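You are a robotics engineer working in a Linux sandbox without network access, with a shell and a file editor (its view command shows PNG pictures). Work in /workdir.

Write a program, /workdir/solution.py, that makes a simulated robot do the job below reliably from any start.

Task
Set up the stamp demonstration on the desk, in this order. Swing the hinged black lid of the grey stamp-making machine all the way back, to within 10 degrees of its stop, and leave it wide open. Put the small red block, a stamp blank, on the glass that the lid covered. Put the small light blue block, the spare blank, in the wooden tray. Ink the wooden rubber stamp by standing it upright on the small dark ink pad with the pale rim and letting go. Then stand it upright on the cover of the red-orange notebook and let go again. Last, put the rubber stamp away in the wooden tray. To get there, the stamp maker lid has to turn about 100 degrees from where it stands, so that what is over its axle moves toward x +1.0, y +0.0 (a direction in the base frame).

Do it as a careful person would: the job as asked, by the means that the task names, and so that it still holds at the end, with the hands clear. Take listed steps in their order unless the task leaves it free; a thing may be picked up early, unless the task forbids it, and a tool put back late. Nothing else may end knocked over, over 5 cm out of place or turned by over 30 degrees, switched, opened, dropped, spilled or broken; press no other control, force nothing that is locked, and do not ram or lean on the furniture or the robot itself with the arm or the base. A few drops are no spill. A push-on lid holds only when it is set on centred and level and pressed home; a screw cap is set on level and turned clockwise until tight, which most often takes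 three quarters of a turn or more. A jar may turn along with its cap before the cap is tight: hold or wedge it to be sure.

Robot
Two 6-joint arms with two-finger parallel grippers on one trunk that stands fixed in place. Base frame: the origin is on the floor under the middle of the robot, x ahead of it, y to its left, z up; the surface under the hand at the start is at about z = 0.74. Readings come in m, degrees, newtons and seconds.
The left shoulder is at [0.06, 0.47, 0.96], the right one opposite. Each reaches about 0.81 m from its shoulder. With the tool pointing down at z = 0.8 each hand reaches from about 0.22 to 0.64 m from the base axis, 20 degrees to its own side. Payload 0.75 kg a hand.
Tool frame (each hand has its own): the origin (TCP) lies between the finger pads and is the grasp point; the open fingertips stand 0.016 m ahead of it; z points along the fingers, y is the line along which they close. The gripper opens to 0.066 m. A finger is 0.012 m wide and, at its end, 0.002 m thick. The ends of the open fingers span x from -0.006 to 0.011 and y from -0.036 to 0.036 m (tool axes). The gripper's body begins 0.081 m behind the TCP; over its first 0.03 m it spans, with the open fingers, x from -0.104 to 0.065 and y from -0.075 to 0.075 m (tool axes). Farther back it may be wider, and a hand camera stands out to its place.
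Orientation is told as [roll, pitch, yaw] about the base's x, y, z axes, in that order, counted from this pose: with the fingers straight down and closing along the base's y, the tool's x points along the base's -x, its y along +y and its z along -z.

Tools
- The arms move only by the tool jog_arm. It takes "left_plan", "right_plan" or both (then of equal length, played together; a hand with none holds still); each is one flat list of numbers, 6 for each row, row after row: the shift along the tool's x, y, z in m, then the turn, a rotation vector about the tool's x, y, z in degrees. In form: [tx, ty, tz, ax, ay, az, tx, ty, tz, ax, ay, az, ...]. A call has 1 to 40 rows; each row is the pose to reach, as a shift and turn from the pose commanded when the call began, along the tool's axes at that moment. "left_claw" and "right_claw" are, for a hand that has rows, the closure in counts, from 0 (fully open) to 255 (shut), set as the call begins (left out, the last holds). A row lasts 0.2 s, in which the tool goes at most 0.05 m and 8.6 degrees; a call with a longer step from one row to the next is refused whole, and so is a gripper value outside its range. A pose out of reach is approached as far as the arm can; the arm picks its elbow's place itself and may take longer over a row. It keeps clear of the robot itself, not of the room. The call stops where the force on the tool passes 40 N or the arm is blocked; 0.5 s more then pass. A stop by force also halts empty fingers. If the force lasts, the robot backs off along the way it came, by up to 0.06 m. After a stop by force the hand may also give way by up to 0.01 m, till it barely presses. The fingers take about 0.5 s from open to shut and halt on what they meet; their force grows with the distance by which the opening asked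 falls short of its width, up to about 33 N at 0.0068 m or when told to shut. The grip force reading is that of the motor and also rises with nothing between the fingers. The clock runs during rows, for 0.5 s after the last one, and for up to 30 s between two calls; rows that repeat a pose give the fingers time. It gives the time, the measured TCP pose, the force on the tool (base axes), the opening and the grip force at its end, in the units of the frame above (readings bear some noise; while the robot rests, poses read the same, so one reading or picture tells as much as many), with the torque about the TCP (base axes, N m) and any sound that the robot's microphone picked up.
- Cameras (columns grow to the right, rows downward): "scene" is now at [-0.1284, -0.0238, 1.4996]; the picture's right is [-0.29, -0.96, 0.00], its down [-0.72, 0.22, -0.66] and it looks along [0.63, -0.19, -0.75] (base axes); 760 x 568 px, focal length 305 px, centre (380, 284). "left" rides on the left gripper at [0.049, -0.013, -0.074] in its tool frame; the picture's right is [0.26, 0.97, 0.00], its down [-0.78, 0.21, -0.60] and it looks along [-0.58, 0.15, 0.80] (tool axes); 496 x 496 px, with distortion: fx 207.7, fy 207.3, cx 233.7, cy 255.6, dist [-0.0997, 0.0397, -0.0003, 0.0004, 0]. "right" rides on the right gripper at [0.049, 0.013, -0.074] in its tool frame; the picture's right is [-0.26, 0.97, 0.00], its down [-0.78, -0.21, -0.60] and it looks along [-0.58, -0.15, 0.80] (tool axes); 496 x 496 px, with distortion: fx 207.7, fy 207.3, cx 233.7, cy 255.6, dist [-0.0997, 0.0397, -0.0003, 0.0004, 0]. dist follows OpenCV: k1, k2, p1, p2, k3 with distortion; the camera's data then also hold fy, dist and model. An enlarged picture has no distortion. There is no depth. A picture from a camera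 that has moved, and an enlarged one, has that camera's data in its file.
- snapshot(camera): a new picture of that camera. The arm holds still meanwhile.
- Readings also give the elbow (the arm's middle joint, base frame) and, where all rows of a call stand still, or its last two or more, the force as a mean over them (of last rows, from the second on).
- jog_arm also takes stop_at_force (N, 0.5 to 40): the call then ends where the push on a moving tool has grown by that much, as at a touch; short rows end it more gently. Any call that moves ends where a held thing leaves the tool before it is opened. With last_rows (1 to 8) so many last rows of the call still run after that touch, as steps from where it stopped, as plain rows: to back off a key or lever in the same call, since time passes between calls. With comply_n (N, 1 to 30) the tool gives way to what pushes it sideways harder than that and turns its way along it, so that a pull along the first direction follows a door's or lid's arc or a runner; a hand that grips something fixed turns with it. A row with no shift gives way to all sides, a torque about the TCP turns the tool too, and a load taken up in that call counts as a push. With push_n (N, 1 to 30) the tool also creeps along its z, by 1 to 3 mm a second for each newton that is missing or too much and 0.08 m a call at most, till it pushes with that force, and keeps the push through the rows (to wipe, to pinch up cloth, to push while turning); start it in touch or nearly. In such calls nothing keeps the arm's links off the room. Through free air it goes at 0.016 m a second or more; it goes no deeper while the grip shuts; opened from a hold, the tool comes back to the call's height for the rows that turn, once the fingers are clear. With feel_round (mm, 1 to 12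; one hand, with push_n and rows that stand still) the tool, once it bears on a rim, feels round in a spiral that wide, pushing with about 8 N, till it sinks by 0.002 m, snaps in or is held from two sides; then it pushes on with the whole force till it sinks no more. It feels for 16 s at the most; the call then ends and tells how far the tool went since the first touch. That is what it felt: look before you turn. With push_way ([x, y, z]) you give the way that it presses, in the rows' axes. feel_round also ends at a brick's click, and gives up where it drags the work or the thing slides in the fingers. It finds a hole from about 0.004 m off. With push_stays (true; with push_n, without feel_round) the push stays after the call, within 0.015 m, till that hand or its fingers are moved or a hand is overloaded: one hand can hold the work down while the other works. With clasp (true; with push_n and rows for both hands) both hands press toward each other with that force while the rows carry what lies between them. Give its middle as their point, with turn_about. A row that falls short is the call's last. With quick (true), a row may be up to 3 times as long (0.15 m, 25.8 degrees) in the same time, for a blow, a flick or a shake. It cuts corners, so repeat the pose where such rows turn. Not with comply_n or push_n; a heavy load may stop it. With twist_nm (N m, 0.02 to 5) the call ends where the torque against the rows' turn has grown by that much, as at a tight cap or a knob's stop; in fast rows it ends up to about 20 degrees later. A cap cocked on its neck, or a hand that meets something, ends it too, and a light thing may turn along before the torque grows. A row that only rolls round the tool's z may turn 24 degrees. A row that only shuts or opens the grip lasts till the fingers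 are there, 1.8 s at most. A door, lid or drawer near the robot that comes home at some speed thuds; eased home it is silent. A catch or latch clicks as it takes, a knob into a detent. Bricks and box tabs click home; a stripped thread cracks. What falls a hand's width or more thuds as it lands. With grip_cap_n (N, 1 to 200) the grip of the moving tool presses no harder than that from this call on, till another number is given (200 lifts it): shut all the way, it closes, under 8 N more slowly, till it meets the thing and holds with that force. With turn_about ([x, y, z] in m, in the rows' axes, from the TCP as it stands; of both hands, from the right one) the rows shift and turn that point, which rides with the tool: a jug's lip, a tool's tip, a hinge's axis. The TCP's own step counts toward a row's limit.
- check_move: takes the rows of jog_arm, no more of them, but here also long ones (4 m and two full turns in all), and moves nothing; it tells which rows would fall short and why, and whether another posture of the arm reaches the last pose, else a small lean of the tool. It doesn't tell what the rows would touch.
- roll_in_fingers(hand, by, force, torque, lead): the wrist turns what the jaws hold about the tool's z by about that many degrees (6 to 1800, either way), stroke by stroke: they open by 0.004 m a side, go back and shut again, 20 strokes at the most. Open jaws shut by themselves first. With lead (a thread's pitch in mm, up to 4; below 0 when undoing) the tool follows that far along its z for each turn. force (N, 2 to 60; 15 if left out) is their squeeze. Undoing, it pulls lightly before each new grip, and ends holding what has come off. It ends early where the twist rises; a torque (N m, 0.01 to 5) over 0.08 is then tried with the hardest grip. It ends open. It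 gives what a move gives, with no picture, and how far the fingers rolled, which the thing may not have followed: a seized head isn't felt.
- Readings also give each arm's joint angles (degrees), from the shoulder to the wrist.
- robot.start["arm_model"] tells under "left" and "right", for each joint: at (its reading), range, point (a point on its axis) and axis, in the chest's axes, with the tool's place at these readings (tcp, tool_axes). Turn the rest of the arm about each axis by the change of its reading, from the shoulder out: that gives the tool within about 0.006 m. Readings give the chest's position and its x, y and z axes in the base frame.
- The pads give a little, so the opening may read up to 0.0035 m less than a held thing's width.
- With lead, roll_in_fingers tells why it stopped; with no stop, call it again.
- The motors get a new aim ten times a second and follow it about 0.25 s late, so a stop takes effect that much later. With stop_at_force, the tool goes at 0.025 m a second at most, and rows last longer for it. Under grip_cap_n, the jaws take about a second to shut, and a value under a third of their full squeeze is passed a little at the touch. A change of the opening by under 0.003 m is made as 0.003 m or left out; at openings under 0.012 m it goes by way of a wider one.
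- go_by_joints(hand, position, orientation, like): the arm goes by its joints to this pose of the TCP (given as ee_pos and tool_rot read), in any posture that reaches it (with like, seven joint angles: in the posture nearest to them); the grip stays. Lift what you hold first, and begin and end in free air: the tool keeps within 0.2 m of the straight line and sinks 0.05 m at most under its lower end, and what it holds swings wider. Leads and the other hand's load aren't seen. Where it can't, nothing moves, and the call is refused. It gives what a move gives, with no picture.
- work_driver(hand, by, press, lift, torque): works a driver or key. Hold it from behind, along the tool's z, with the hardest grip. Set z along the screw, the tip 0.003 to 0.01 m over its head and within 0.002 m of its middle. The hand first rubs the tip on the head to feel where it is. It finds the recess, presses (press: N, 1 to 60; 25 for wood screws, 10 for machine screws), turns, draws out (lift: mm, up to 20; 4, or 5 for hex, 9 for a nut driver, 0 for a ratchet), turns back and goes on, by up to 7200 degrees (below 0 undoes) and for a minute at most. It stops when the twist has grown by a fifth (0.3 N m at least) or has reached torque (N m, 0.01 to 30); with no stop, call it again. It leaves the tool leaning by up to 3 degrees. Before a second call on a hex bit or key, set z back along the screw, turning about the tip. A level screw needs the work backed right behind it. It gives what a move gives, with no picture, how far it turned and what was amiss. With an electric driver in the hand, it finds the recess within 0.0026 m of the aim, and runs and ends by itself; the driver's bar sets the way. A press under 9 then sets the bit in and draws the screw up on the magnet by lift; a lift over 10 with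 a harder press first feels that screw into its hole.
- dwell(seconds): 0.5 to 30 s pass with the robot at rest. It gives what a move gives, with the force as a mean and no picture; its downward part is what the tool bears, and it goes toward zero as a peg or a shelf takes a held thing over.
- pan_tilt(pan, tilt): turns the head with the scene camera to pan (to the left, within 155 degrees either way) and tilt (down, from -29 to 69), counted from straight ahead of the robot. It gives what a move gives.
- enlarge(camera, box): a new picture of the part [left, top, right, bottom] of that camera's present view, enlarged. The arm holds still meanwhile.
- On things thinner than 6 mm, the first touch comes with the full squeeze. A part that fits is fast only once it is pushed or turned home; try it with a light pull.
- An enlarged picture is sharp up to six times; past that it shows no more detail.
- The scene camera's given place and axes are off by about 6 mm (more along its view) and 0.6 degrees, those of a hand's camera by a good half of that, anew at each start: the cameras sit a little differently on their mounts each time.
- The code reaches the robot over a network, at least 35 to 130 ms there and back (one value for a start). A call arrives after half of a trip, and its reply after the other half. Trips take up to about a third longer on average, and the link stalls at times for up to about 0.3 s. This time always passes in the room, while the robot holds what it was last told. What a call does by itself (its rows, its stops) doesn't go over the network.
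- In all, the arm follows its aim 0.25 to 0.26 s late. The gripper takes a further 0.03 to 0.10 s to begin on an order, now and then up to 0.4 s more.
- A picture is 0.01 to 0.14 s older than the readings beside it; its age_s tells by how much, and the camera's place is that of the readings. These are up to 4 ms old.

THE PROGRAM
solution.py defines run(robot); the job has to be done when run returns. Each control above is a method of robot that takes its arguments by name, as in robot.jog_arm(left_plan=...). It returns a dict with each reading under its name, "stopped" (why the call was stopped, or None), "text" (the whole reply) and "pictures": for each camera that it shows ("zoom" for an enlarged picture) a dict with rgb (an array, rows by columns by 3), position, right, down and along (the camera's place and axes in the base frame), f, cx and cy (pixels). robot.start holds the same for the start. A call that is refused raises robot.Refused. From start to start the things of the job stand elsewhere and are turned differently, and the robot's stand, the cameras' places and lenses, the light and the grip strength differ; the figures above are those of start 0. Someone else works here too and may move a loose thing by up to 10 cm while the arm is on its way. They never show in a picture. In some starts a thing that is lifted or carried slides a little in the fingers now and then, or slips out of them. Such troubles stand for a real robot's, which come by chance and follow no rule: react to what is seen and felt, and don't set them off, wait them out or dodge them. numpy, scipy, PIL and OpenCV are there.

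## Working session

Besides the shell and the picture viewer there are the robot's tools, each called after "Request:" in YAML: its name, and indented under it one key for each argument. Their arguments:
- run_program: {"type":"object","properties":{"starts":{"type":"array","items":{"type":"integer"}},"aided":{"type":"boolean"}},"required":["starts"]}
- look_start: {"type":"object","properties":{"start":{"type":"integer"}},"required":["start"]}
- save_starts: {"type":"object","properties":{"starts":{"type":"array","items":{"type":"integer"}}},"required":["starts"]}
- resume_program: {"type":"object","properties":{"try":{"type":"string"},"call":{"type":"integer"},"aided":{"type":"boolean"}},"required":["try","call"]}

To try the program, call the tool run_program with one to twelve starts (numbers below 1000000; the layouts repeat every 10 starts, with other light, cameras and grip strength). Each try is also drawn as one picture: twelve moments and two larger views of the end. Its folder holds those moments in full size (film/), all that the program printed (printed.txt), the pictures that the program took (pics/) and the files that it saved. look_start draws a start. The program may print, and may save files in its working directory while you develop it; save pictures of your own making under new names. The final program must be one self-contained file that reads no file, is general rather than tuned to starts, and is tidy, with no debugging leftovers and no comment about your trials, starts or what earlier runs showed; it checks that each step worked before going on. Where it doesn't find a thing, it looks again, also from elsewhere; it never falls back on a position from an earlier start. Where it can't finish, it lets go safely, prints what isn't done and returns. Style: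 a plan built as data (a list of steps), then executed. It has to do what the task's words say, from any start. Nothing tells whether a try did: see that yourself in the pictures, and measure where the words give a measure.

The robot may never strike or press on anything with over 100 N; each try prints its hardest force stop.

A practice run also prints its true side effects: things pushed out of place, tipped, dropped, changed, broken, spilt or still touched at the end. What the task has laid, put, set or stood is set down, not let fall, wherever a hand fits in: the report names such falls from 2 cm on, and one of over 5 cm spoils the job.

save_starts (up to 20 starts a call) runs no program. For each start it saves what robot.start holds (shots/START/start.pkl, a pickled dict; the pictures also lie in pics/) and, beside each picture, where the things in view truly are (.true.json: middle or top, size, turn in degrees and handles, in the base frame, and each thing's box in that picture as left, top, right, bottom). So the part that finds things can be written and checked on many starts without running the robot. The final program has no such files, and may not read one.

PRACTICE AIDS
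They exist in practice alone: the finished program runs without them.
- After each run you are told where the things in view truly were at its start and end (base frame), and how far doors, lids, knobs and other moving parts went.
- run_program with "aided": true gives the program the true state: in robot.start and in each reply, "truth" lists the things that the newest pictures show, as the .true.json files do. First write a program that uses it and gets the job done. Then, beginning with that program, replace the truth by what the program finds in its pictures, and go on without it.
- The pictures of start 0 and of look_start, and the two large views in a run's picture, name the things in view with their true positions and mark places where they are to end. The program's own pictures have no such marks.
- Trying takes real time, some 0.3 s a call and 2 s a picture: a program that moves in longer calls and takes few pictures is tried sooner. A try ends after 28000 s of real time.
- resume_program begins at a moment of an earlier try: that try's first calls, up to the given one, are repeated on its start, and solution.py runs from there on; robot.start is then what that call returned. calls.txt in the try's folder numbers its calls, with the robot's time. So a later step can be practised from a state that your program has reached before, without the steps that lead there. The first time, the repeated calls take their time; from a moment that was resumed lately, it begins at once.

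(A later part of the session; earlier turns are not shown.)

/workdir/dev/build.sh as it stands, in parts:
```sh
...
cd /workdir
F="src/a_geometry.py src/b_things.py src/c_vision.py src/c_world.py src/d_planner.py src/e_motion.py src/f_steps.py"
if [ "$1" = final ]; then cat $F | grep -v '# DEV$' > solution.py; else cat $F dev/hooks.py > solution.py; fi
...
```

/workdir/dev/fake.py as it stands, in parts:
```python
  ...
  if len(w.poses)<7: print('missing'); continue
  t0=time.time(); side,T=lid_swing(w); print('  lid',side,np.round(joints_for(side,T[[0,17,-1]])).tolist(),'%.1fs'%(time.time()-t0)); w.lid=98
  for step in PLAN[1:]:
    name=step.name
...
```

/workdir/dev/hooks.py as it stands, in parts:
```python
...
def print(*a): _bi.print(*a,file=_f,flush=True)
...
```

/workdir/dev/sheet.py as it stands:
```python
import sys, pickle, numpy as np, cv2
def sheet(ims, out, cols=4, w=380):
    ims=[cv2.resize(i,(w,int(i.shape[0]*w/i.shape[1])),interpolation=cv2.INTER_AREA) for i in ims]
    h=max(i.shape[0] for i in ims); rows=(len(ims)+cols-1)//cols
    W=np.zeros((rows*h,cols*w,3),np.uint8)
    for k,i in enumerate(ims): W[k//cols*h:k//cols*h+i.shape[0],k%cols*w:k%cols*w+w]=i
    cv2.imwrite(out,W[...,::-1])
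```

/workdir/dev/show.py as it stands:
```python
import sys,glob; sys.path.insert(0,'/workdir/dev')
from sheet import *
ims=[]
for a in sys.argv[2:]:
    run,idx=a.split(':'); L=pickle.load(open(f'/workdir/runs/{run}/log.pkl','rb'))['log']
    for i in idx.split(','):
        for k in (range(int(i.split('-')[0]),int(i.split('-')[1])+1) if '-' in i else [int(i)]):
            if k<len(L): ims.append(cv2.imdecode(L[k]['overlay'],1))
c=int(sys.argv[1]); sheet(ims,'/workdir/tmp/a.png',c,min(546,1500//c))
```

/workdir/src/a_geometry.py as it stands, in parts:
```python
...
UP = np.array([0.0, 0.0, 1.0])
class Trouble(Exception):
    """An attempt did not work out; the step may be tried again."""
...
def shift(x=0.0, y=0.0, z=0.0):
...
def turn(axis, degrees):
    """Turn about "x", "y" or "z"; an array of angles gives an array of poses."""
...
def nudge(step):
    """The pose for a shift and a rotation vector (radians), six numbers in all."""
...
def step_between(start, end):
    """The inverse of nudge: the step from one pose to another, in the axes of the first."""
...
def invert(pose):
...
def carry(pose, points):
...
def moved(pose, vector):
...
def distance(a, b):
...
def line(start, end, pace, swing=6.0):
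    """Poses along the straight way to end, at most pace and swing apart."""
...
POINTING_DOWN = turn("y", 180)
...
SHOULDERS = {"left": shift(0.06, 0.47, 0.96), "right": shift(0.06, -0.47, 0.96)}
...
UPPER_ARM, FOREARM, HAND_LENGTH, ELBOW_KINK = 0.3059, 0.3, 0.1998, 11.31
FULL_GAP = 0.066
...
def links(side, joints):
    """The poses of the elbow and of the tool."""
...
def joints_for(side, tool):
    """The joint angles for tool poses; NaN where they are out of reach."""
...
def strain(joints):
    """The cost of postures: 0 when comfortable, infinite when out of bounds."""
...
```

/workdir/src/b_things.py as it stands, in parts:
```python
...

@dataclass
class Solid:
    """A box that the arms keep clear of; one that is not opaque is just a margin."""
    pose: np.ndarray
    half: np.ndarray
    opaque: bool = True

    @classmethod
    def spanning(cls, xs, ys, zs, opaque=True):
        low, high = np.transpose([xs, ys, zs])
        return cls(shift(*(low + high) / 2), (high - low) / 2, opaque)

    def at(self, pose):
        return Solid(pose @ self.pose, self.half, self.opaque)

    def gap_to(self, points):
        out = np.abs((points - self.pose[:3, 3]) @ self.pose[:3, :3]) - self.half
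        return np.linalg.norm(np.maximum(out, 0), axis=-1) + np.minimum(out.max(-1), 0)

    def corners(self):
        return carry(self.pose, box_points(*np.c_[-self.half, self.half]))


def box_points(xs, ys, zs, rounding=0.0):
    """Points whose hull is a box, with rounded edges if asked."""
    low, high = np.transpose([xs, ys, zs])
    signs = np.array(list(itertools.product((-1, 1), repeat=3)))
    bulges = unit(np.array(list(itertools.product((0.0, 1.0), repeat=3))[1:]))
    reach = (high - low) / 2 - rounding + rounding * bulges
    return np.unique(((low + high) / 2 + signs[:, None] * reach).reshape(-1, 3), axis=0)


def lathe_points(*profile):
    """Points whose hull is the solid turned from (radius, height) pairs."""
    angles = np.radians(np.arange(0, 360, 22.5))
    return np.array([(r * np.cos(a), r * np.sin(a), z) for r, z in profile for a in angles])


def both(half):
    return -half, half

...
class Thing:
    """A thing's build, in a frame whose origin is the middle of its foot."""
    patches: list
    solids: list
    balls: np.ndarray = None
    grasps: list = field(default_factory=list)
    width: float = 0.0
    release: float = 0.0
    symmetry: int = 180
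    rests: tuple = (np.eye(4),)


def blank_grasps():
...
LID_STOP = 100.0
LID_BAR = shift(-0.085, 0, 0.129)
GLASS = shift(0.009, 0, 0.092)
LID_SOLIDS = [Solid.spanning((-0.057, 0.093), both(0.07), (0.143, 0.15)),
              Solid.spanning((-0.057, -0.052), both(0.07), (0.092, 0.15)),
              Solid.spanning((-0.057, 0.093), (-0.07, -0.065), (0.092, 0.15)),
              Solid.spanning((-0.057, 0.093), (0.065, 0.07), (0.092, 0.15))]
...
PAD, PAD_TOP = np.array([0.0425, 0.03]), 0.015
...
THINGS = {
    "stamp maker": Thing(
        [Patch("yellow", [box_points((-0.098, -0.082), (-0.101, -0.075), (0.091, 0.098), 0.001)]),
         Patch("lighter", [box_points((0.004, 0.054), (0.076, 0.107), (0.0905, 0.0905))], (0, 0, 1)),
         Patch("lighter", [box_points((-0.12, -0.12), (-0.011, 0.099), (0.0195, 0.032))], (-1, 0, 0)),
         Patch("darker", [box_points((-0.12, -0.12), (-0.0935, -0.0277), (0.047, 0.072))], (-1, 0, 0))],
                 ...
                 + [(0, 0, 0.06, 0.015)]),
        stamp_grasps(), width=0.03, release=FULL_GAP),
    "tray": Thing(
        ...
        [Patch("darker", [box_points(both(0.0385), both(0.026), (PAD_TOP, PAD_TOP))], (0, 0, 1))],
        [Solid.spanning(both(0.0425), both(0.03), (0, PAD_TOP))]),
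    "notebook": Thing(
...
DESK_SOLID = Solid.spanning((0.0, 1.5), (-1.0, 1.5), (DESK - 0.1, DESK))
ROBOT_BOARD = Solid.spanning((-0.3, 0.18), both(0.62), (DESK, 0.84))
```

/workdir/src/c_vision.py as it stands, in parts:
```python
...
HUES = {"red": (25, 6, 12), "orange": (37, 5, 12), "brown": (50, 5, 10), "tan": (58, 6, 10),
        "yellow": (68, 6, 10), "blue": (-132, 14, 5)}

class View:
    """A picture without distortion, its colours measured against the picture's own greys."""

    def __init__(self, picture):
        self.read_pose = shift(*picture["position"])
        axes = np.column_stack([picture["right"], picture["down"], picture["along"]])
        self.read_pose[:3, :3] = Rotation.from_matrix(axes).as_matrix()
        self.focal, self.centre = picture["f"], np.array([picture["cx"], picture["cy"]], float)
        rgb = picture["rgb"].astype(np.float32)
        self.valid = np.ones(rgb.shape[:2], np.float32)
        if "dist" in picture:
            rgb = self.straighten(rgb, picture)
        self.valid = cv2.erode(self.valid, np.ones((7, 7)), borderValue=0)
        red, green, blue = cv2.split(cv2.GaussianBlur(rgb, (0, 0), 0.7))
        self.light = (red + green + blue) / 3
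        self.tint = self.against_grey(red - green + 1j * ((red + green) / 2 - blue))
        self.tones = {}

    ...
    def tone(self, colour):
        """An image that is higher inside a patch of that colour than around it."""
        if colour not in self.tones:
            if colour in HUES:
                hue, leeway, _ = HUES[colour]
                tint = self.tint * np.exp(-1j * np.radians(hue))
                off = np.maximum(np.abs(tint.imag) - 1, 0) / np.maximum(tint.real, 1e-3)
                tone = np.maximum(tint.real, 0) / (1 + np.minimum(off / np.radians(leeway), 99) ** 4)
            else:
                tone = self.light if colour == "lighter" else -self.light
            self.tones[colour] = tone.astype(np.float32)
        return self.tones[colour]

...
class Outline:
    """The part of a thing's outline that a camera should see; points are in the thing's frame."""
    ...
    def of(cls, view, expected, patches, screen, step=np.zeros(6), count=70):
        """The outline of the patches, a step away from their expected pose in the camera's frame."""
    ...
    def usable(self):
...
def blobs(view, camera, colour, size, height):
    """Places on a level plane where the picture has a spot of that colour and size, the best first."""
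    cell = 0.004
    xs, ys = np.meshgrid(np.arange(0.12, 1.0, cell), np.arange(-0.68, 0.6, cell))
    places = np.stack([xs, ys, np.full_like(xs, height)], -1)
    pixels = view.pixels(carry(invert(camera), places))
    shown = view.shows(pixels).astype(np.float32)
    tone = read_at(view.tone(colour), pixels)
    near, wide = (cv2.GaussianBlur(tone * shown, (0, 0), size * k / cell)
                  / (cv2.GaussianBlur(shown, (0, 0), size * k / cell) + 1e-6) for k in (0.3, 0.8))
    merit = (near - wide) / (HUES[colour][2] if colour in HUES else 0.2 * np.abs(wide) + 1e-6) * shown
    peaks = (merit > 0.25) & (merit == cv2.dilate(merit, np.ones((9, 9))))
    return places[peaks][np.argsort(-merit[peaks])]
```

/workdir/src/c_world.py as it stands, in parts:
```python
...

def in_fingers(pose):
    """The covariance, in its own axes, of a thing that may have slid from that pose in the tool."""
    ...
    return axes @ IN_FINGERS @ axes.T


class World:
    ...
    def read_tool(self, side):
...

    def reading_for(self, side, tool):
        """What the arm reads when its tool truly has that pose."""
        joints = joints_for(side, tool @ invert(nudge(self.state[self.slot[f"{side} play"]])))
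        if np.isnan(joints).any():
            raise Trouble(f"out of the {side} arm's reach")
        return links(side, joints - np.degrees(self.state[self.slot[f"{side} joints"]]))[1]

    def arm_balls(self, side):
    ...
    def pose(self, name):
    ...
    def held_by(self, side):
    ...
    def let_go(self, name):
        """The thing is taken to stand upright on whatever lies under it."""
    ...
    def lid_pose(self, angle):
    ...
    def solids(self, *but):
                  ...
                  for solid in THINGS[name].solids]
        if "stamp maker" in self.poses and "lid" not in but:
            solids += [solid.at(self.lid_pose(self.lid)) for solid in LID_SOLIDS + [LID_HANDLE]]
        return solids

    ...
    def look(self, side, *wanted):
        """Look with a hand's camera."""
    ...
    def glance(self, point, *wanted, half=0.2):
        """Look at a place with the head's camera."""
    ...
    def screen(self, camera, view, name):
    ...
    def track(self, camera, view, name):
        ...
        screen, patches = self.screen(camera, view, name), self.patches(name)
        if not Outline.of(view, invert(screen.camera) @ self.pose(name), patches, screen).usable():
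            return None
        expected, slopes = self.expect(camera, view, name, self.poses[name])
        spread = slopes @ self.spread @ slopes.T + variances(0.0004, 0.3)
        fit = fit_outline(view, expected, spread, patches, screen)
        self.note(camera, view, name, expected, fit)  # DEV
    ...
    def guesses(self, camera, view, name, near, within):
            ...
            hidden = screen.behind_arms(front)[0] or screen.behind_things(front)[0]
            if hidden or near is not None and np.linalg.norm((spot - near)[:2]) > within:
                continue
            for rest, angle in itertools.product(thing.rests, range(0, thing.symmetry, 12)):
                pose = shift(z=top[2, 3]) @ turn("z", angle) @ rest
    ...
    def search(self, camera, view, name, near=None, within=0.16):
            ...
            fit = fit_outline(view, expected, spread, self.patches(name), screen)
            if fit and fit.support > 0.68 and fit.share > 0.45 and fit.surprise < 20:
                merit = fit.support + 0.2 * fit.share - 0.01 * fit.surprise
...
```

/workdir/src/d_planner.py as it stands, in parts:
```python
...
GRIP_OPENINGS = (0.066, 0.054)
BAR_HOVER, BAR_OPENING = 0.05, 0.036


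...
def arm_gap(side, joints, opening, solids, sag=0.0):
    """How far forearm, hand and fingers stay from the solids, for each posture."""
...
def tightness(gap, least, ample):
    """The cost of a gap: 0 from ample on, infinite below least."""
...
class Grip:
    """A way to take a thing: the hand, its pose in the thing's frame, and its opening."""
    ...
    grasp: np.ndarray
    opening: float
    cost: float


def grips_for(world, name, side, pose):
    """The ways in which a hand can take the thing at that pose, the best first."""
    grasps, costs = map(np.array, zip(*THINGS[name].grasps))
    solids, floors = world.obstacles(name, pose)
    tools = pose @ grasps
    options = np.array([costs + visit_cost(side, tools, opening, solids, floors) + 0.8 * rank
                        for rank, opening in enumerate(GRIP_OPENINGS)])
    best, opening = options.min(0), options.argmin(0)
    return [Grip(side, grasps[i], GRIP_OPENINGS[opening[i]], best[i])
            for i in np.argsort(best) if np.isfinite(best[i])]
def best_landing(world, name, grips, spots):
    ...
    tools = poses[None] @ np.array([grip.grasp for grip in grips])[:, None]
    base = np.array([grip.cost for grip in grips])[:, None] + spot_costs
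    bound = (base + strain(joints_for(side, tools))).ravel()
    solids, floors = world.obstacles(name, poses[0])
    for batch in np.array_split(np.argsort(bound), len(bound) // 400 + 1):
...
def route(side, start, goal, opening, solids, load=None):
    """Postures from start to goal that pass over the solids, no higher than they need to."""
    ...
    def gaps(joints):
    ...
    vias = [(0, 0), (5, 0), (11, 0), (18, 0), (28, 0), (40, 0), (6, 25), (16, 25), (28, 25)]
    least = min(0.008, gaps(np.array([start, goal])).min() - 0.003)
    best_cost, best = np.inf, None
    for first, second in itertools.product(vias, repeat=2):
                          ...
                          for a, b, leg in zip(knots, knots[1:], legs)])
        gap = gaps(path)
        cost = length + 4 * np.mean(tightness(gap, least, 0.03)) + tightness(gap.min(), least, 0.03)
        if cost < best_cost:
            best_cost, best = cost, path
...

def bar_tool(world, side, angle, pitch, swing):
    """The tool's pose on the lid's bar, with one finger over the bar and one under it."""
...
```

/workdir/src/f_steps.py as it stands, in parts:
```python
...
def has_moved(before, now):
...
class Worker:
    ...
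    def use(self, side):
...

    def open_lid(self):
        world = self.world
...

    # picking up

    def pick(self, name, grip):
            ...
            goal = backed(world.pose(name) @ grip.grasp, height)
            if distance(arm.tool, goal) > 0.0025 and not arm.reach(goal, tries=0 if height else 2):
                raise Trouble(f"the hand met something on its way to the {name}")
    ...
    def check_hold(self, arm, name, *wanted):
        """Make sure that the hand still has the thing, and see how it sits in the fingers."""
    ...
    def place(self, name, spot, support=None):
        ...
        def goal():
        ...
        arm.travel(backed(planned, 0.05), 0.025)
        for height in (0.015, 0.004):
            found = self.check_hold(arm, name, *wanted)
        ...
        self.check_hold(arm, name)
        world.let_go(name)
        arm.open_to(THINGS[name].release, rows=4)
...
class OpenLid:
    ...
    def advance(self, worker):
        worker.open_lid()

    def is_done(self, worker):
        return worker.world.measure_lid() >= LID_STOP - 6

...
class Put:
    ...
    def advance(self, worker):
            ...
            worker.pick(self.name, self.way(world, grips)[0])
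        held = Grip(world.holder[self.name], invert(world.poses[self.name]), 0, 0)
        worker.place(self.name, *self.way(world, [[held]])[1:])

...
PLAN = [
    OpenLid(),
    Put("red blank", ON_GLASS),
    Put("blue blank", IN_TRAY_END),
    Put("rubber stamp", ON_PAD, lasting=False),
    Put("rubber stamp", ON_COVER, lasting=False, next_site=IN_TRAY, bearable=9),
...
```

```bash
cd /workdir; grep -n 'lid scores\|stopped' runs/006_start1/log.txt | sed 's/\[.*\] best/best/' | cut -c1-250; sed -n 14,42p runs/006_start1/log.txt | cut -c1-150; grep -B6 -A5 'stopped in' runs/006_start1/log.txt | cut -c1-220
cat > dev/fric.py <<'EOF'
import sys,pickle; sys.path.insert(0,'/workdir/dev')
exec(open('/workdir/src/a_geometry.py').read())
np.set_printoptions(linewidth=200,suppress=True,precision=2)
for run in sys.argv[1:]:
    M=pickle.load(open(f'/workdir/runs/{run}/log.pkl','rb'))['moves']
    for side in ('left','right'):
        m=[x for x in M if x['side']==side and not x['stopped']]
        if len(m)<8: continue
        print(run,side,len(m))
        for j in range(6):
            up=[];dn=[]
            for x in m:
                r=x['rows'][:,j]
                if len(r)<4: continue
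                d=r[-1]-r[max(0,len(r)-7)]
                mono=abs(d)>0.9*np.abs(np.diff(r[max(0,len(r)-7):])).sum()
                if mono and abs(d)>2.5: (up if d>0 else dn).append(x['q'][j]-r[-1])
            f=lambda a:f"{np.mean(a):+.2f}±{np.std(a):.2f}({len(a)})" if a else '-'
            print('   j',j,'moving+',f(up),'moving-',f(dn))
EOF
python3 dev/fric.py 006_start0 006_start1
```

```text
34:      r t=54.9 n=36 p=[ 0.572 -0.105  1.083] lag=[253.  348.7 -27.9] 110.4 gap=0.026 q=[ 47.  25.  77. -76.  42.  -0.] stopped in row 4 (right hand): the force on the tool passed its limit at 40 N (the readings are from after the stop); the comman
35:swing the stamp maker's lid all the way back: the right arm was stopped on its way
54:lid scores best 82.0 0.8282123804092407 82.2
75:lid scores best 90.0 0.7569626569747925 90.2
96:lid scores best 90.0 0.7542198896408081 90.7
117:lid scores best 90.0 0.7551597356796265 90.8
138:lid scores best 90.0 0.7556214928627014 90.4
159:lid scores best 90.0 0.7563688158988953 90.6
180:lid scores best 91.0 0.7497560977935791 91.3
201:lid scores best 90.0 0.7555654644966125 90.8
222:lid scores best 90.0 0.7493370175361633 91.0
226:lid scores best 90.0 0.7513928413391113 91.0
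         ink pad: true [0.235, 0.229, 0.747] yaw -15.0 tilt 0 foot 0.74 err [ 664. -118.   -0.] 16 tilt~0
      r t=26.9 n=13 p=[ 0.441 -0.329  0.96 ] lag=[ 1.   0.8 -9.6] 1.8 gap=0.066 q=[20. 12. 93.  0. 76. -0.] 
  [5] right () 0.1s note:1.00/0.3/1 red :1.00/1.0/0 rubb:1.00/0.5/0 blue:0.96/1.0/0
         blue blank: true [0.562, -0.242, 0.759] yaw -77.0 tilt 0 foot 0.74 err [ 4.5 -3.5 -0. ] -0 tilt~0
      r t=28.4 n=2 p=[ 0.441 -0.328  0.961] lag=[ 0.5  0.9 -9.8] 1.6 gap=0.036 q=[20. 12. 93.  1. 76. -0.] 
      r t=33.8 n=24 p=[ 0.392 -0.082  0.909] lag=[ 1.6 -0.9  5.2] 0.6 gap=0.036 q=[ 69.  29. 105. -87.  61.  40.] 
  [6] right () 0.1s stam:0.86/0.5/2
      r t=35.5 n=4 p=[ 0.408 -0.083  0.885] lag=[-0.9 -1.6  3.5] 0.1 gap=0.036 q=[ 67.  33. 104. -90.  59.  42.] 
  [7] right () 0.1s stam:0.80/0.4/1
      r t=37.3 n=4 p=[ 0.436 -0.083  0.873] lag=[-0.3 -1.5  3.1] 0.1 gap=0.036 q=[ 64.  36. 100. -93.  56.  42.] 
      r t=38.1 n=1 p=[ 0.436 -0.082  0.87 ] lag=[-0.1 -2.1  2.9] 0.3 gap=0.036 q=[ 64.  37. 100. -93.  56.  42.] 
      r t=40.7 n=2 p=[ 0.439 -0.081  0.873] lag=[ 2.8 -1.   5.7] 0.7 gap=0.0065 q=[ 64.  37.  99. -93.  57.  42.] 
      r t=49.0 n=36 p=[ 0.624 -0.081  1.07 ] lag=[-3.5  1.8  0.3] 0.3 gap=0.0043 q=[ 43.  35.  65. -75.  33.  -5.] 
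  [8] right () 0.0s 
      r t=50.4 n=2 p=[ 0.625 -0.08   1.076] lag=[-2.6  2.1  6.5] 0.7 gap=0.0245 q=[ 43.  35.  64. -75.  33.  -5.] 
  [9] right () 0.0s 
      r t=52.0 n=3 p=[ 0.601 -0.083  1.068] lag=[  2.2   4.1 -15.8] 1.3 gap=0.0248 q=[ 45.  31.  71. -77.  34.  -2.] 
  [10] right () 0.0s 
      r t=53.4 n=3 p=[ 0.575 -0.089  1.08 ] lag=[  4.3   3.  -20.1] 1.9 gap=0.0254 q=[ 47.  26.  77. -77.  36.  -1.] 
  [11] right () 0.0s 
      r t=54.9 n=36 p=[ 0.572 -0.105  1.083] lag=[253.  348.7 -27.9] 110.4 gap=0.026 q=[ 47.  25.  77. -76.  42.  -0.] stopped in row 4 (right hand): 
swing the stamp maker's lid all the way back: the right arm was stopped on its way
      r t=56.7 n=6 p=[ 0.549 -0.105  1.128] lag=[  3.5   4.7 -19.8] 1.8 gap=0.0254 q=[ 49.  21.  74. -68.  46. -11.] 
      r t=58.0 n=2 p=[ 0.549 -0.105  1.128] lag=[  3.    4.4 -19.4] 1.8 gap=0.0363 q=[ 49.  21.  74. -68.  46. -11.] 
      r t=59.5 n=4 p=[ 0.57  -0.083  1.109] lag=[-1.8 -0.6  4.8] 0.5 gap=0.0363 q=[ 50.  31.  60. -63.  53. -16.] 
  [12] right () 0.0s 
      r t=61.1 n=4 p=[ 0.585 -0.081  1.101] lag=[-4.9  1.4 19.8] 1.9 gap=0.0357 q=[ 49.  33.  59. -64.  50. -16.] 
  [13] right () 0.0s 
      r t=62.8 n=4 p=[ 0.615 -0.081  1.102] lag=[-3.   1.3 31.9] 2.7 gap=0.035 q=[ 47.  38.  50. -62.  50. -20.] 
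      r t=50.4 n=2 p=[ 0.625 -0.08   1.076] lag=[-2.6  2.1  6.5] 0.7 gap=0.0245 q=[ 43.  35.  64. -75.  33.  -5.] 
  [9] right () 0.0s 
      r t=52.0 n=3 p=[ 0.601 -0.083  1.068] lag=[  2.2   4.1 -15.8] 1.3 gap=0.0248 q=[ 45.  31.  71. -77.  34.  -2.] 
  [10] right () 0.0s 
      r t=53.4 n=3 p=[ 0.575 -0.089  1.08 ] lag=[  4.3   3.  -20.1] 1.9 gap=0.0254 q=[ 47.  26.  77. -77.  36.  -1.] 
  [11] right () 0.0s 
      r t=54.9 n=36 p=[ 0.572 -0.105  1.083] lag=[253.  348.7 -27.9] 110.4 gap=0.026 q=[ 47.  25.  77. -76.  42.  -0.] stopped in row 4 (right hand): the force on the tool passed its limit at 40 N (the readings are from 
swing the stamp maker's lid all the way back: the right arm was stopped on its way
      r t=56.7 n=6 p=[ 0.549 -0.105  1.128] lag=[  3.5   4.7 -19.8] 1.8 gap=0.0254 q=[ 49.  21.  74. -68.  46. -11.] 
      r t=58.0 n=2 p=[ 0.549 -0.105  1.128] lag=[  3.    4.4 -19.4] 1.8 gap=0.0363 q=[ 49.  21.  74. -68.  46. -11.] 
      r t=59.5 n=4 p=[ 0.57  -0.083  1.109] lag=[-1.8 -0.6  4.8] 0.5 gap=0.0363 q=[ 50.  31.  60. -63.  53. -16.] 
  [12] right () 0.0s 
006_start0 left 48
   j 0 moving+ -0.01±0.21(5) moving- +0.06±0.09(3)
   j 1 moving+ +0.04±0.33(8) moving- +1.77±0.83(7)
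   j 2 moving+ -0.42±0.35(4) moving- +0.60±0.46(6)
   j 3 moving+ -0.01±0.19(2) moving- +0.74±0.00(1)
   j 4 moving+ -0.24±0.25(7) moving- +0.31±0.32(5)
   j 5 moving+ -0.39±0.51(3) moving- +0.39±0.27(4)
006_start0 right 107
   j 0 moving+ -0.11±0.17(8) moving- -0.29±0.52(7)
   j 1 moving+ -0.23±0.32(19) moving- +1.71±0.59(15)
   j 2 moving+ -0.29±0.27(10) moving- +0.30±0.31(13)
   j 3 moving+ +0.35±0.30(6) moving- +0.17±0.44(7)
   j 4 moving+ -0.21±0.25(13) moving- +0.42±0.24(18)
   j 5 moving+ -0.34±0.28(13) moving- -0.28±0.51(8)
006_start1 right 119
   j 0 moving+ -0.10±0.07(10) moving- -0.47±0.58(20)
   j 1 moving+ -0.83±0.31(23) moving- +1.35±0.21(12)
   j 2 moving+ -0.65±0.26(18) moving- +0.24±0.44(22)
   j 3 moving+ +0.73±0.35(11) moving- +0.48±0.56(17)
   j 4 moving+ -0.66±0.17(10) moving- +0.04±0.26(20)
   j 5 moving+ -0.71±0.61(10) moving- -0.04±0.27(4)
```

```bash
cd /workdir; tail -n 32 runs/006_start0/log.txt | cut -c1-170 | sed 's/ q=.*//' | grep -v 'down\|lid sc'; grep -n 'ink' runs/006_start1/log.txt | head -5 | cut -c1-200; python3 dev/show.py 3 006_start0:43,46,51,52,75,61,84,85 006_start1:4
```

```text
  [81] left ('rubber stamp',) 0.1s note:0.99/0.6/0 stam:0.87/0.4/2 rubb:0.90/0.6/0
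         rubber stamp: true [0.28, -0.172, 0.847] yaw -179.0 tilt 1 foot 0.81 err [ 2.  -0.1  0.2] -0 tilt~2
   way rubber stamp direct 0.43539160204716965 left relay inf [0]
      l t=320.9 n=27 p=[0.565 0.166 0.842] lag=[-1.1  0.5  1.5] 0.6 gap=0.0232
  [82] left ('rubber stamp', 'tray') 0.1s note:0.88/0.4/2 tray:0.93/0.6/2 rubb:0.79/0.6/0 blue:0.82/1.0/1
         rubber stamp: true [0.561, 0.168, 0.83] yaw -163.0 tilt 2 foot 0.793 err [ 2.2 -1.  -0.8] -0 tilt~1
         tray: true [0.532, 0.136, 0.752] yaw -152.0 tilt 0 foot 0.74 err [ 2.2 -0.9 -0.2] -1 tilt~0
      l t=322.9 n=6 p=[0.567 0.158 0.805] lag=[-2.5  3.6 -2.9] 0.9 gap=0.0232
      l t=323.7 n=1 p=[0.569 0.155 0.806] lag=[-3.1  4.7 -4.5] 1.2 gap=0.0232
  [83] left ('rubber stamp', 'tray') 0.1s tray:0.90/0.5/1 rubb:0.72/0.6/0 blue:0.78/0.9/0
         rubber stamp: true [0.566, 0.155, 0.796] yaw -162.0 tilt 2 foot 0.759 err [ 3.1 -0.5 -1.2] -1 tilt~1
         tray: true [0.532, 0.136, 0.752] yaw -152.0 tilt 0 foot 0.74 err [ 2.6 -1.1 -0.3] -1 tilt~0
      l t=325.1 n=3 p=[0.568 0.157 0.793] lag=[-2.3  2.8 -3.5] 0.4 gap=0.0232
      l t=325.9 n=1 p=[0.571 0.155 0.796] lag=[-2.   4.2 -4.7] 0.9 gap=0.0232
      l t=326.8 n=1 p=[0.57  0.154 0.793] lag=[-2.7  3.3 -4.3] 0.9 gap=0.0232
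      l t=327.6 n=1 p=[0.571 0.154 0.793] lag=[-1.6  2.8 -1.7] 0.8 gap=0.0232
      l t=328.4 n=1 p=[0.571 0.153 0.792] lag=[-1.3  1.7  1.1] 0.5 gap=0.0232
      l t=329.2 n=1 p=[0.572 0.152 0.793] lag=[-0.2  0.8  4.3] 0.1 gap=0.0232
  [84] left ('rubber stamp',) 0.1s tray:0.94/0.4/2 rubb:0.61/0.6/0 blue:0.71/0.7/1
         rubber stamp: true [0.57, 0.153, 0.783] yaw -162.0 tilt 4 foot 0.745 err [ 2.6 -0.5 -1.5] -2 tilt~1
      l t=331.9 n=4 p=[0.573 0.152 0.793] lag=[0.2 0.4 4.7] 0.3 gap=0.0659
      l t=333.9 n=7 p=[0.565 0.168 0.843] lag=[ -3.3  -0.3 -23.2] 1.8 gap=0.0659
  [85] left ('rubber stamp',) 0.1s tray:0.93/0.7/1 red :0.98/0.7/1 rubb:0.68/1.0/1 blue:0.81/1.0/1
         rubber stamp: true [0.569, 0.155, 0.782] yaw -162.0 tilt 0 foot 0.745 err [ 2.6 -1.6 -0.3] -0 tilt~0
done: put the rubber stamp in the tray
      l t=341.0 n=31 p=[0.325 0.47  1.099] lag=[ 4.6  0.4 -1. ] 0.7 gap=0.0659
  [86] scene () 0.1s tray:1.00/0.2/1 stam:0.91/0.7/1 red :1.00/1.0/0 rubb:0.80/0.6/0
3:  [0] scene () 0.7s note*:1.00/0.8/2 tray*:- stam*:0.85/0.6/1 red *:0.99/1.0/0 rubb*:0.97/1.0/2 blue*:0.75/1.0/0 ink *:-
4:  [1] scene () 0.3s note:1.00/0.6/1 stam:0.84/0.9/1 tray*:0.95/1.0/1 ink *:-
5:  [2] scene ('stamp maker',) 0.3s note:1.00/0.5/0 tray:0.99/0.8/0 stam:0.85/1.0/1 red :0.91/1.0/0 rubb:0.98/0.3/0 blue:0.86/1.0/0 ink *:-
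10:  [3] left () 0.2s tray:0.99/0.5/2 stam:0.85/0.8/4 ink *:-
13:  [4] right () 0.3s note:1.00/1.0/4 tray:1.00/0.3/1 stam:0.83/0.7/2 red :0.98/1.0/1 rubb:0.88/1.0/1 ink *:0.75/1.0/2
```

View /workdir/tmp/a.png

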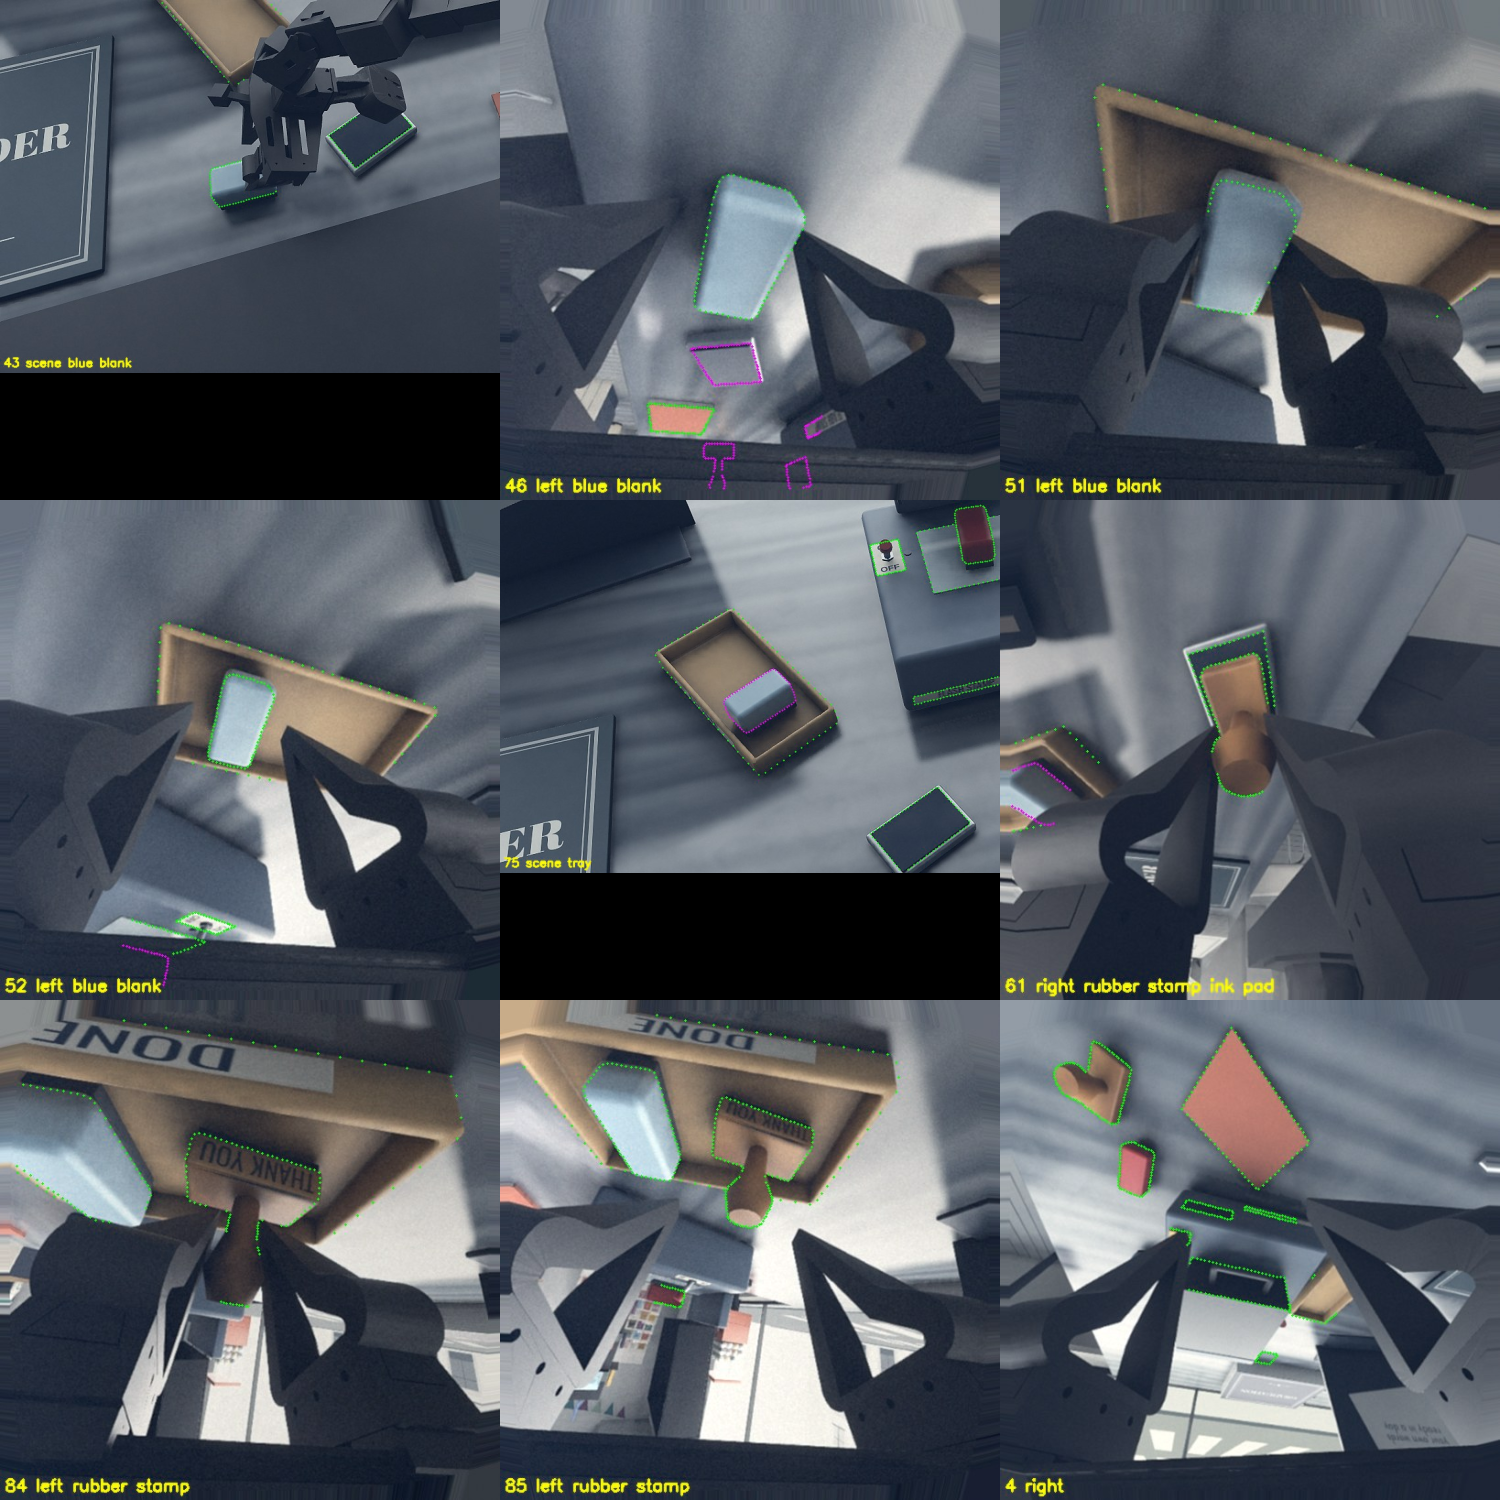

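```bash
cd /workdir; python3 - <<'EOF'
def sub(f,a,b,n=1):
    s=open(f).read(); assert s.count(a)>=1,(f,a); open(f,'w').write(s.replace(a,b) if n==0 else s.replace(a,b,n))
V='src/c_vision.py'
sub(V,'''        if "dist" in picture:
            rgb =''','''        if "dist" in picture:
            self.valid[int(BODY_IN_VIEW * len(rgb)):] = 0
            rgb =''')
sub(V,'''

class View:''','''BODY_IN_VIEW = 0.87  # below this part of its height, a hand's picture shows the gripper's body


class View:''')
sub(V,'''                hue, leeway, _ = HUES[colour]
''','''                hue, leeway, faint = HUES[colour]
''')
sub(V,'''                tone = np.maximum(tint.real, 0) / (1 + np.minimum(off / np.radians(leeway), 99) ** 4)
''','''                tone = np.maximum(tint.real, 0) / (1 + np.minimum(off / np.radians(leeway), 99) ** 4)
                if colour == "blue":
                    # Beside warm colours, its shaded sides look merely grey.
                    tone += np.clip(0.3 * tint.real, -2 * faint, 0)
''')
sub(V,'np.arange(0.12, 1.0, cell)','np.arange(0.12, 0.88, cell)')
W='src/c_world.py'
sub(W,'''        if not Outline.of(view, invert(screen.camera) @ self.pose(name), patches, screen).usable():
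            return None
''','''        if not Outline.of(view, invert(screen.camera) @ self.pose(name), patches, screen).usable():
            return None
        if not in_good_view(view, screen, name, self.pose(name)[:3, 3]):
            return None
''')
sub(W,'''            if hidden or near is not None and np.linalg.norm((spot - near)[:2]) > within:
                continue
''','''            if hidden or not in_good_view(view, screen, name, spot):
                continue
            if near is not None and np.linalg.norm((spot - near)[:2]) > within:
                continue
''')
sub(W,'''def in_fingers(pose):''','''def in_good_view(view, screen, name, place):
    """Whether a thing at that place is near enough, and seen steeply enough, to be judged."""
    ray = screen.camera[:3, 3] - place
    far = np.linalg.norm(ray)
    return far / view.focal < 0.0022 and ray[2] / far > THINGS[name].least_slant


def in_fingers(pose):''')
sub(W,"fit.support > 0.68 and","fit.support > THINGS[name].sure and")
sub(W,'''        if "stamp maker" in self.poses and "lid" not in but:
''','''        if "stamp maker" in self.poses and "lid" not in but:
''')
B='src/b_things.py'
sub(B,'''    symmetry: int = 180
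''','''    symmetry: int = 180
    least_slant: float = 0.25
    sure: float = 0.68
''')
sub(B,'''(0, PAD_TOP))]),''','''(0, PAD_TOP))],
        least_slant=0.55, sure=0.85),''')
sub(B,'width=0.03,','width=0.026,')
sub(B,'''LID_BAR = shift(-0.085, 0, 0.129)
''','''LID_BAR = shift(-0.085, 0, 0.129)
LID_INSIDE = shift(-0.015, 0, 0.146)
''')

P='src/d_planner.py'
s=open(P).read(); s=s[:s.index('def bar_tool(')]
s+='''@dataclass
class Stroke:
    """A way to swing the lid: the tool follows a point of it, from that far behind, up to an angle."""
    point: np.ndarray
    behind: float
    until: float
    opening: float
    hover: float

    def tools(self, world, side, angles, pitch, swing):
        """Tool poses on the point; the fingers are one above the other."""
        roll = -90 if side == "right" else 90
        tools = world.pose("stamp maker") @ turn("y", 90 + pitch) @ turn("z", roll) @ turn("y", -swing)
        tools[:, :3, 3] = (world.lid_pose(angles) @ self.point)[:, :3, 3]
        return tools @ shift(z=-self.behind)

    def plan(self, world):
        """The hand that does it best, and its lean: pitch and swing at the start and at the end."""
        angles = np.linspace(world.lid, self.until, 9)
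        solids = [DESK_SOLID, ROBOT_BOARD] + world.solids("lid")
        walls = [[wall.at(world.lid_pose(angle)) for wall in LID_SOLIDS[1:]] for angle in angles[[0, -1]]]
        best = (np.inf, None, None)
        for side, *lean in itertools.product(SHOULDERS, *[(0, 8, 16, 24, 32), (0, 10, 20, 30)] * 2):
            tools = self.tools(world, side, angles, *np.linspace(lean[:2], lean[2:], len(angles)).T)
            joints = joints_for(side, np.vstack([tools[:1] @ shift(z=-self.hover), tools]))
            cost = strain(joints).max() + np.sum((np.subtract(lean, (20, 5, 20, 10)) / 35) ** 2)
            if cost < best[0]:
                cost += tightness(arm_gap(side, joints, self.opening, solids).min(), 0.003, 0.022)
                for wall, posture in zip(walls, (joints[:2], joints[-1:])):
                    cost += tightness(arm_gap(side, posture, 0.6 * self.opening, wall).min(), -0.004, 0.012)
                best = min(best, (cost, side, lean), key=lambda option: option[0])
        if best[1] is None:
            raise Trouble("no arm reaches the lid")
        return best[1:]

    def path(self, world, side, lean):
        angles = np.linspace(world.lid, self.until, 30)
        return list(self.tools(world, side, angles, *np.linspace(lean[:2], lean[2:], len(angles)).T))


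LIFT_BY_BAR = Stroke(LID_BAR, behind=0.003, until=86, opening=0.034, hover=0.05)
PUSH_HOME = Stroke(LID_INSIDE, behind=0.016, until=LID_STOP + 3, opening=0.0, hover=0.1)
'''
s=s.replace('BAR_HOVER, BAR_OPENING = 0.05, 0.036\n','')
s=s.replace('''    least = min(0.008, gaps(np.array([start, goal])).min() - 0.003)
''','''    ends = links(side, np.array([start, goal]))[1][:, None, :3, 3]
    end_gaps = gaps(np.array([start, goal]))[:, None] - 0.003
''')
s=s.replace('''        gap = gaps(path)
        cost = length + 4 * np.mean(tightness(gap, least, 0.03)) + tightness(gap.min(), least, 0.03)
''','''        from_ends = np.linalg.norm(links(side, path)[1][:, :3, 3] - ends, axis=-1)
        tight = tightness(gaps(path), np.minimum(0.008, (end_gaps + 0.3 * from_ends).min(0)), 0.03)
        cost = length + 4 * tight.mean() + tight.max()
''')
s=s.replace('''    opening: float
    cost: float


def grips_for''','''    opening: float
    cost: float
    joints: np.ndarray


def detour(start, end):
    """A small cost for turning the joints far."""
    return np.abs(end - start).max(-1) / 500


def grips_for''')
s=s.replace('''    tools = pose @ grasps
''','''    tools = pose @ grasps
    joints = joints_for(side, tools)
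    costs = costs + np.nan_to_num(detour(joints_for(side, world.tool(side)), joints))
''')
s=s.replace("GRIP_OPENINGS[opening[i]], best[i])","GRIP_OPENINGS[opening[i]], best[i], joints[i])")
s=s.replace('''    base = np.array([grip.cost for grip in grips])[:, None] + spot_costs
    bound = (base + strain(joints_for(side, tools))).ravel()
''','''    joints = joints_for(side, tools)
    base = np.array([grip.cost + np.nan_to_num(detour(grip.joints, own)) for grip, own in zip(grips, joints)])
    base = base + spot_costs
    bound = (base + strain(joints)).ravel()
''')
open(P,'w').write(s)

F='src/f_steps.py'
s=open(F).read()
a=s.index('    def open_lid(self):'); b=s.index('    # picking up')
s=s[:a]+'''    def approach_lid(self, stroke):
        """Bring a hand to the start of the stroke; gives its arm and the poses of the stroke."""
        side, lean = stroke.plan(self.world)
        print("   stroke", side, lean)  # DEV
        arm = self.use(side)
        arm.open_to(stroke.opening)
        arm.travel(stroke.path(self.world, side, lean)[0] @ shift(z=-stroke.hover))
        for back in (0.025, 0):
            self.world.look(side)
            path = stroke.path(self.world, side, lean)
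            if not arm.reach(path[0] @ shift(z=-back)):
                arm.slide(-stroke.hover * arm.tool[:3, 2])
                raise Trouble("the hand met something on its way to the lid")
        return arm, path

    def lift_lid(self):
        arm, path = self.approach_lid(LIFT_BY_BAR)
        arm.open_to(0, grip_cap_n=15)
        if 0.004 < arm.gap < 0.016 and arm.follow(path):
            self.world.lid = LIFT_BY_BAR.until
        arm.open_to(0.022, grip_cap_n=200)
        arm.slide(-0.08 * arm.tool[:3, 2])
        arm.park()

    def push_lid(self):
        arm, path = self.approach_lid(PUSH_HOME)
        arm.follow(path, pace=0.005)
        self.world.lid = LID_STOP
        arm.slide(-0.12 * arm.tool[:3, 2])
        arm.park()

'''+s[b:]
s=s.replace('''        worker.open_lid()
''','''        if worker.world.lid < 65:
            worker.lift_lid()
        else:
            worker.push_lid()
''')
s=s.replace("LID_STOP - 6","LID_STOP - 5")
a=s.index('        for height in (0.015, 0.004):'); b=s.index('        world.let_go(name)')
s=s[:a]+'''        for height in (0.016, 0.004):
            found = self.check_hold(arm, name, *wanted)
            if support and not found.get(support):
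                world.glance(base()[:3, 3], support)
            if has_moved(planned, goal()):
                raise Trouble(f"the {name} or its place has shifted")
            arm.reach(moved(goal(), height * UP), tries=0)
        arm.touch_down(goal()[2, 3])
        self.check_hold(arm, name)
'''+s[b:]
s=s.replace('''            if distance(arm.tool, goal) > 0.0025 and not arm.reach(goal, tries=0 if height else 2):''','''            if not arm.reach(goal, tries=0):''')
s=s.replace('''        held = Grip(world.holder[self.name], invert(world.poses[self.name]), 0, 0)
''','''        side = world.holder[self.name]
        held = Grip(side, invert(world.poses[self.name]), 0, 0, joints_for(side, world.tool(side)))
''')
open(F,'w').write(s)
sub(W,'''    def reading_for(self, side, tool):
        """What the arm reads when its tool truly has that pose."""
        joints = joints_for(side, tool @ invert(nudge(self.state[self.slot[f"{side} play"]])))
        if np.isnan(joints).any():
            raise Trouble(f"out of the {side} arm's reach")
        return links(side, joints - np.degrees(self.state[self.slot[f"{side} joints"]]))[1]
''','''    def read_joints_for(self, side, tools):
        """What the arm's joints read when its tool truly has these poses."""
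        joints = joints_for(side, tools @ invert(nudge(self.state[self.slot[f"{side} play"]])))
        if np.isnan(joints).any():
            raise Trouble(f"out of the {side} arm's reach")
        return joints - np.degrees(self.state[self.slot[f"{side} joints"]])
''')
EOF
cat > src/e_motion.py <<'EOF'


# ----------------------------------------------------------------------------- moving

# When a joint turns back, its aim has to cross this band before friction lets it follow.
FRICTION_BAND = np.array([0.3, 1.8, 0.5, 0.3, 0.45, 0.5])


class Arm:
    """One arm.  It takes true tool poses and leads the joints' aims by what they lag."""

    def __init__(self, robot, world, side):
        self.robot, self.world, self.side = robot, world, side
        self.commanded = world.read_tool(side)
        self.heading = np.zeros(6)

    @property
    def tool(self):
        return self.world.tool(self.side)

    @property
    def gap(self):
        return self.world.readings[f"{self.side}_finger_gap"]

    def play(self, rows, **options):
        """Command these poses, a row each; False if the arm was stopped."""
        for first in range(0, len(rows), 40):
            part = rows[first:first + 40]
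            steps = np.array([step_between(self.commanded, pose) for pose in part])
            plan = np.c_[steps[:, :3], np.degrees(steps[:, 3:])].ravel().tolist()
            reply = self.robot.jog_arm(**{f"{self.side}_plan": plan}, **options)
            self.world.readings, self.commanded = reply, part[-1]
            self.trace(reply, part)  # DEV
            if reply["stopped"]:
                self.commanded, self.heading = self.world.read_tool(self.side), np.zeros(6)
                return False
        return True

    def aims(self, path):
        """The poses to command so that the joints go along a path of readings."""
        now, aim = joints_for(self.side, np.array([self.world.read_tool(self.side), self.commanded]))
        bias, aims = aim - now - self.heading * FRICTION_BAND / 2, []
        for step, joints in zip(np.diff(np.vstack([now, path]), axis=0), path):
            self.heading = np.clip(self.heading + step / 0.2, -1, 1)
            bias = bias * np.exp(-np.abs(step).max() / 40)
            aims.append(joints + bias + self.heading * FRICTION_BAND / 2)
        aims = np.array(aims)
        aims[:, 2] = np.maximum(aims[:, 2], ELBOW_KINK + 3)
        return list(links(self.side, aims)[1])

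    def follow(self, tools, pace=0.012):
        """Go through the true tool poses, with rows at most pace apart."""
        rows, last = [], self.commanded
        aims = self.aims(self.world.read_joints_for(self.side, np.array(tools)))
        for aim, beyond in zip(aims, aims[1:] + [None]):
            if beyond is None or len(line(last, beyond, pace)) > 1:
                rows += line(last, aim, pace)
                last = aim
        free = self.play(rows + [last])
        print("        miss", np.round((self.tool[:3, 3] - tools[-1][:3, 3]) * 1000, 1), np.round(joints_for(self.side, self.tool) - joints_for(self.side, tools[-1]), 1))  # DEV
        return free

    def travel(self, goal, pace=0.035):
        """Go round whatever is in the way to a tool pose in free air."""
        held = self.world.held_by(self.side)
        load = None
        if held:
            balls = THINGS[held].balls
            load = np.c_[carry(self.world.poses[held], balls[:, :3]), balls[:, 3]]
        solids = [DESK_SOLID, ROBOT_BOARD] + self.world.solids(held)
        start, end = joints_for(self.side, np.array([self.tool, goal]))
        if np.isnan(end).any():
            raise Trouble(f"out of the {self.side} arm's reach")
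        path = route(self.side, start, end, self.gap, solids, load)
        if not self.follow(links(self.side, path)[1], pace):
            raise Trouble(f"the {self.side} arm was stopped on its way")

    def reach(self, goal, tries=1):
        """Go straight to a near tool pose, and again for what the soft joints leave."""
        for _ in range(1 + tries):
            if distance(self.tool, goal) > 0.0025 and not self.follow(line(self.tool, goal, 0.003)):
                return False
        return distance(self.tool, goal) < 0.012

    def slide(self, vector):
        return self.follow(line(self.tool, moved(self.tool, vector), 0.003))

    def touch_down(self, level):
        """Lower the hand, to about that level, until what it holds stands and stops it."""
        for _ in range(6):
            before = self.tool[2, 3]
            self.slide(-0.004 * UP)
            after = self.tool[2, 3]
            print("      down", round((before - after) * 1000, 1), "left", round((after - level) * 1000, 1))  # DEV
            if before - after < 0.0016 and after < level + 0.005:
                return

    def open_to(self, opening, rows=2, **options):
        claw = int(round(255 * np.clip(1 - opening / FULL_GAP, 0, 1)))
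        self.play([self.commanded] * rows, **{f"{self.side}_claw": claw}, **options)

    def park(self):
        """Wait high up and to the side, out of the other arm's way and the head's view."""
        rest = moved(SHOULDERS[self.side], (0.26, 0, 0.14)) @ POINTING_DOWN
        if distance(self.tool, rest) > 0.1:
            self.travel(rest)
EOF
python3 - <<'EOF'
s=open('/workdir/dev/fake.py').read()
a=s.index("  t0=time.time(); side,T=lid_swing"); b=s.index("  for step in PLAN")
s=s[:a]+'''  for k,l in ((LIFT_BY_BAR,0),(PUSH_HOME,70),(PUSH_HOME,85)):
    t0=time.time(); w.lid=l; side,lean=k.plan(w); T=np.array(k.path(w,side,lean)); print('  lid',side,lean,np.round(joints_for(side,T[[0,-1]])).tolist(),'%.1fs'%(time.time()-t0))
  w.lid=100
'''+s[b:]
open('/workdir/dev/fake.py','w').write(s)
EOF
python3 dev/fake.py 0 1 2 | grep -v 'rubber\|blue b'; dev/build.sh
```

```text
== 0 {'stam': [0.57, -0.13], 'red ': [0.46, -0.31], 'blue': [0.64, -0.31], 'tray': [0.53, 0.14], 'rubb': [0.38, -0.4], 'ink ': [0.31, -0.01], 'note': [0.28, -0.22]}
  lid right [24, 0, 16, 10] [[55.0, 34.0, 105.0, -99.0, 49.0, 44.0], [39.0, 28.0, 76.0, -84.0, 28.0, 4.0]] 0.3s
1620 solution.pyTraceback (most recent call last):
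  File "/workdir/dev/fake.py", line 18, in <module>
    t0=time.time(); w.lid=l; side,lean=k.plan(w); T=np.array(k.path(w,side,lean)); print('  lid',side,lean,np.round(joints_for(side,T[[0,-1]])).tolist(),'%.1fs'%(time.time()-t0))
                                       ~~~~~~^^^
  File "<string>", line 1141, in plan
Trouble: no arm reaches the lid
```

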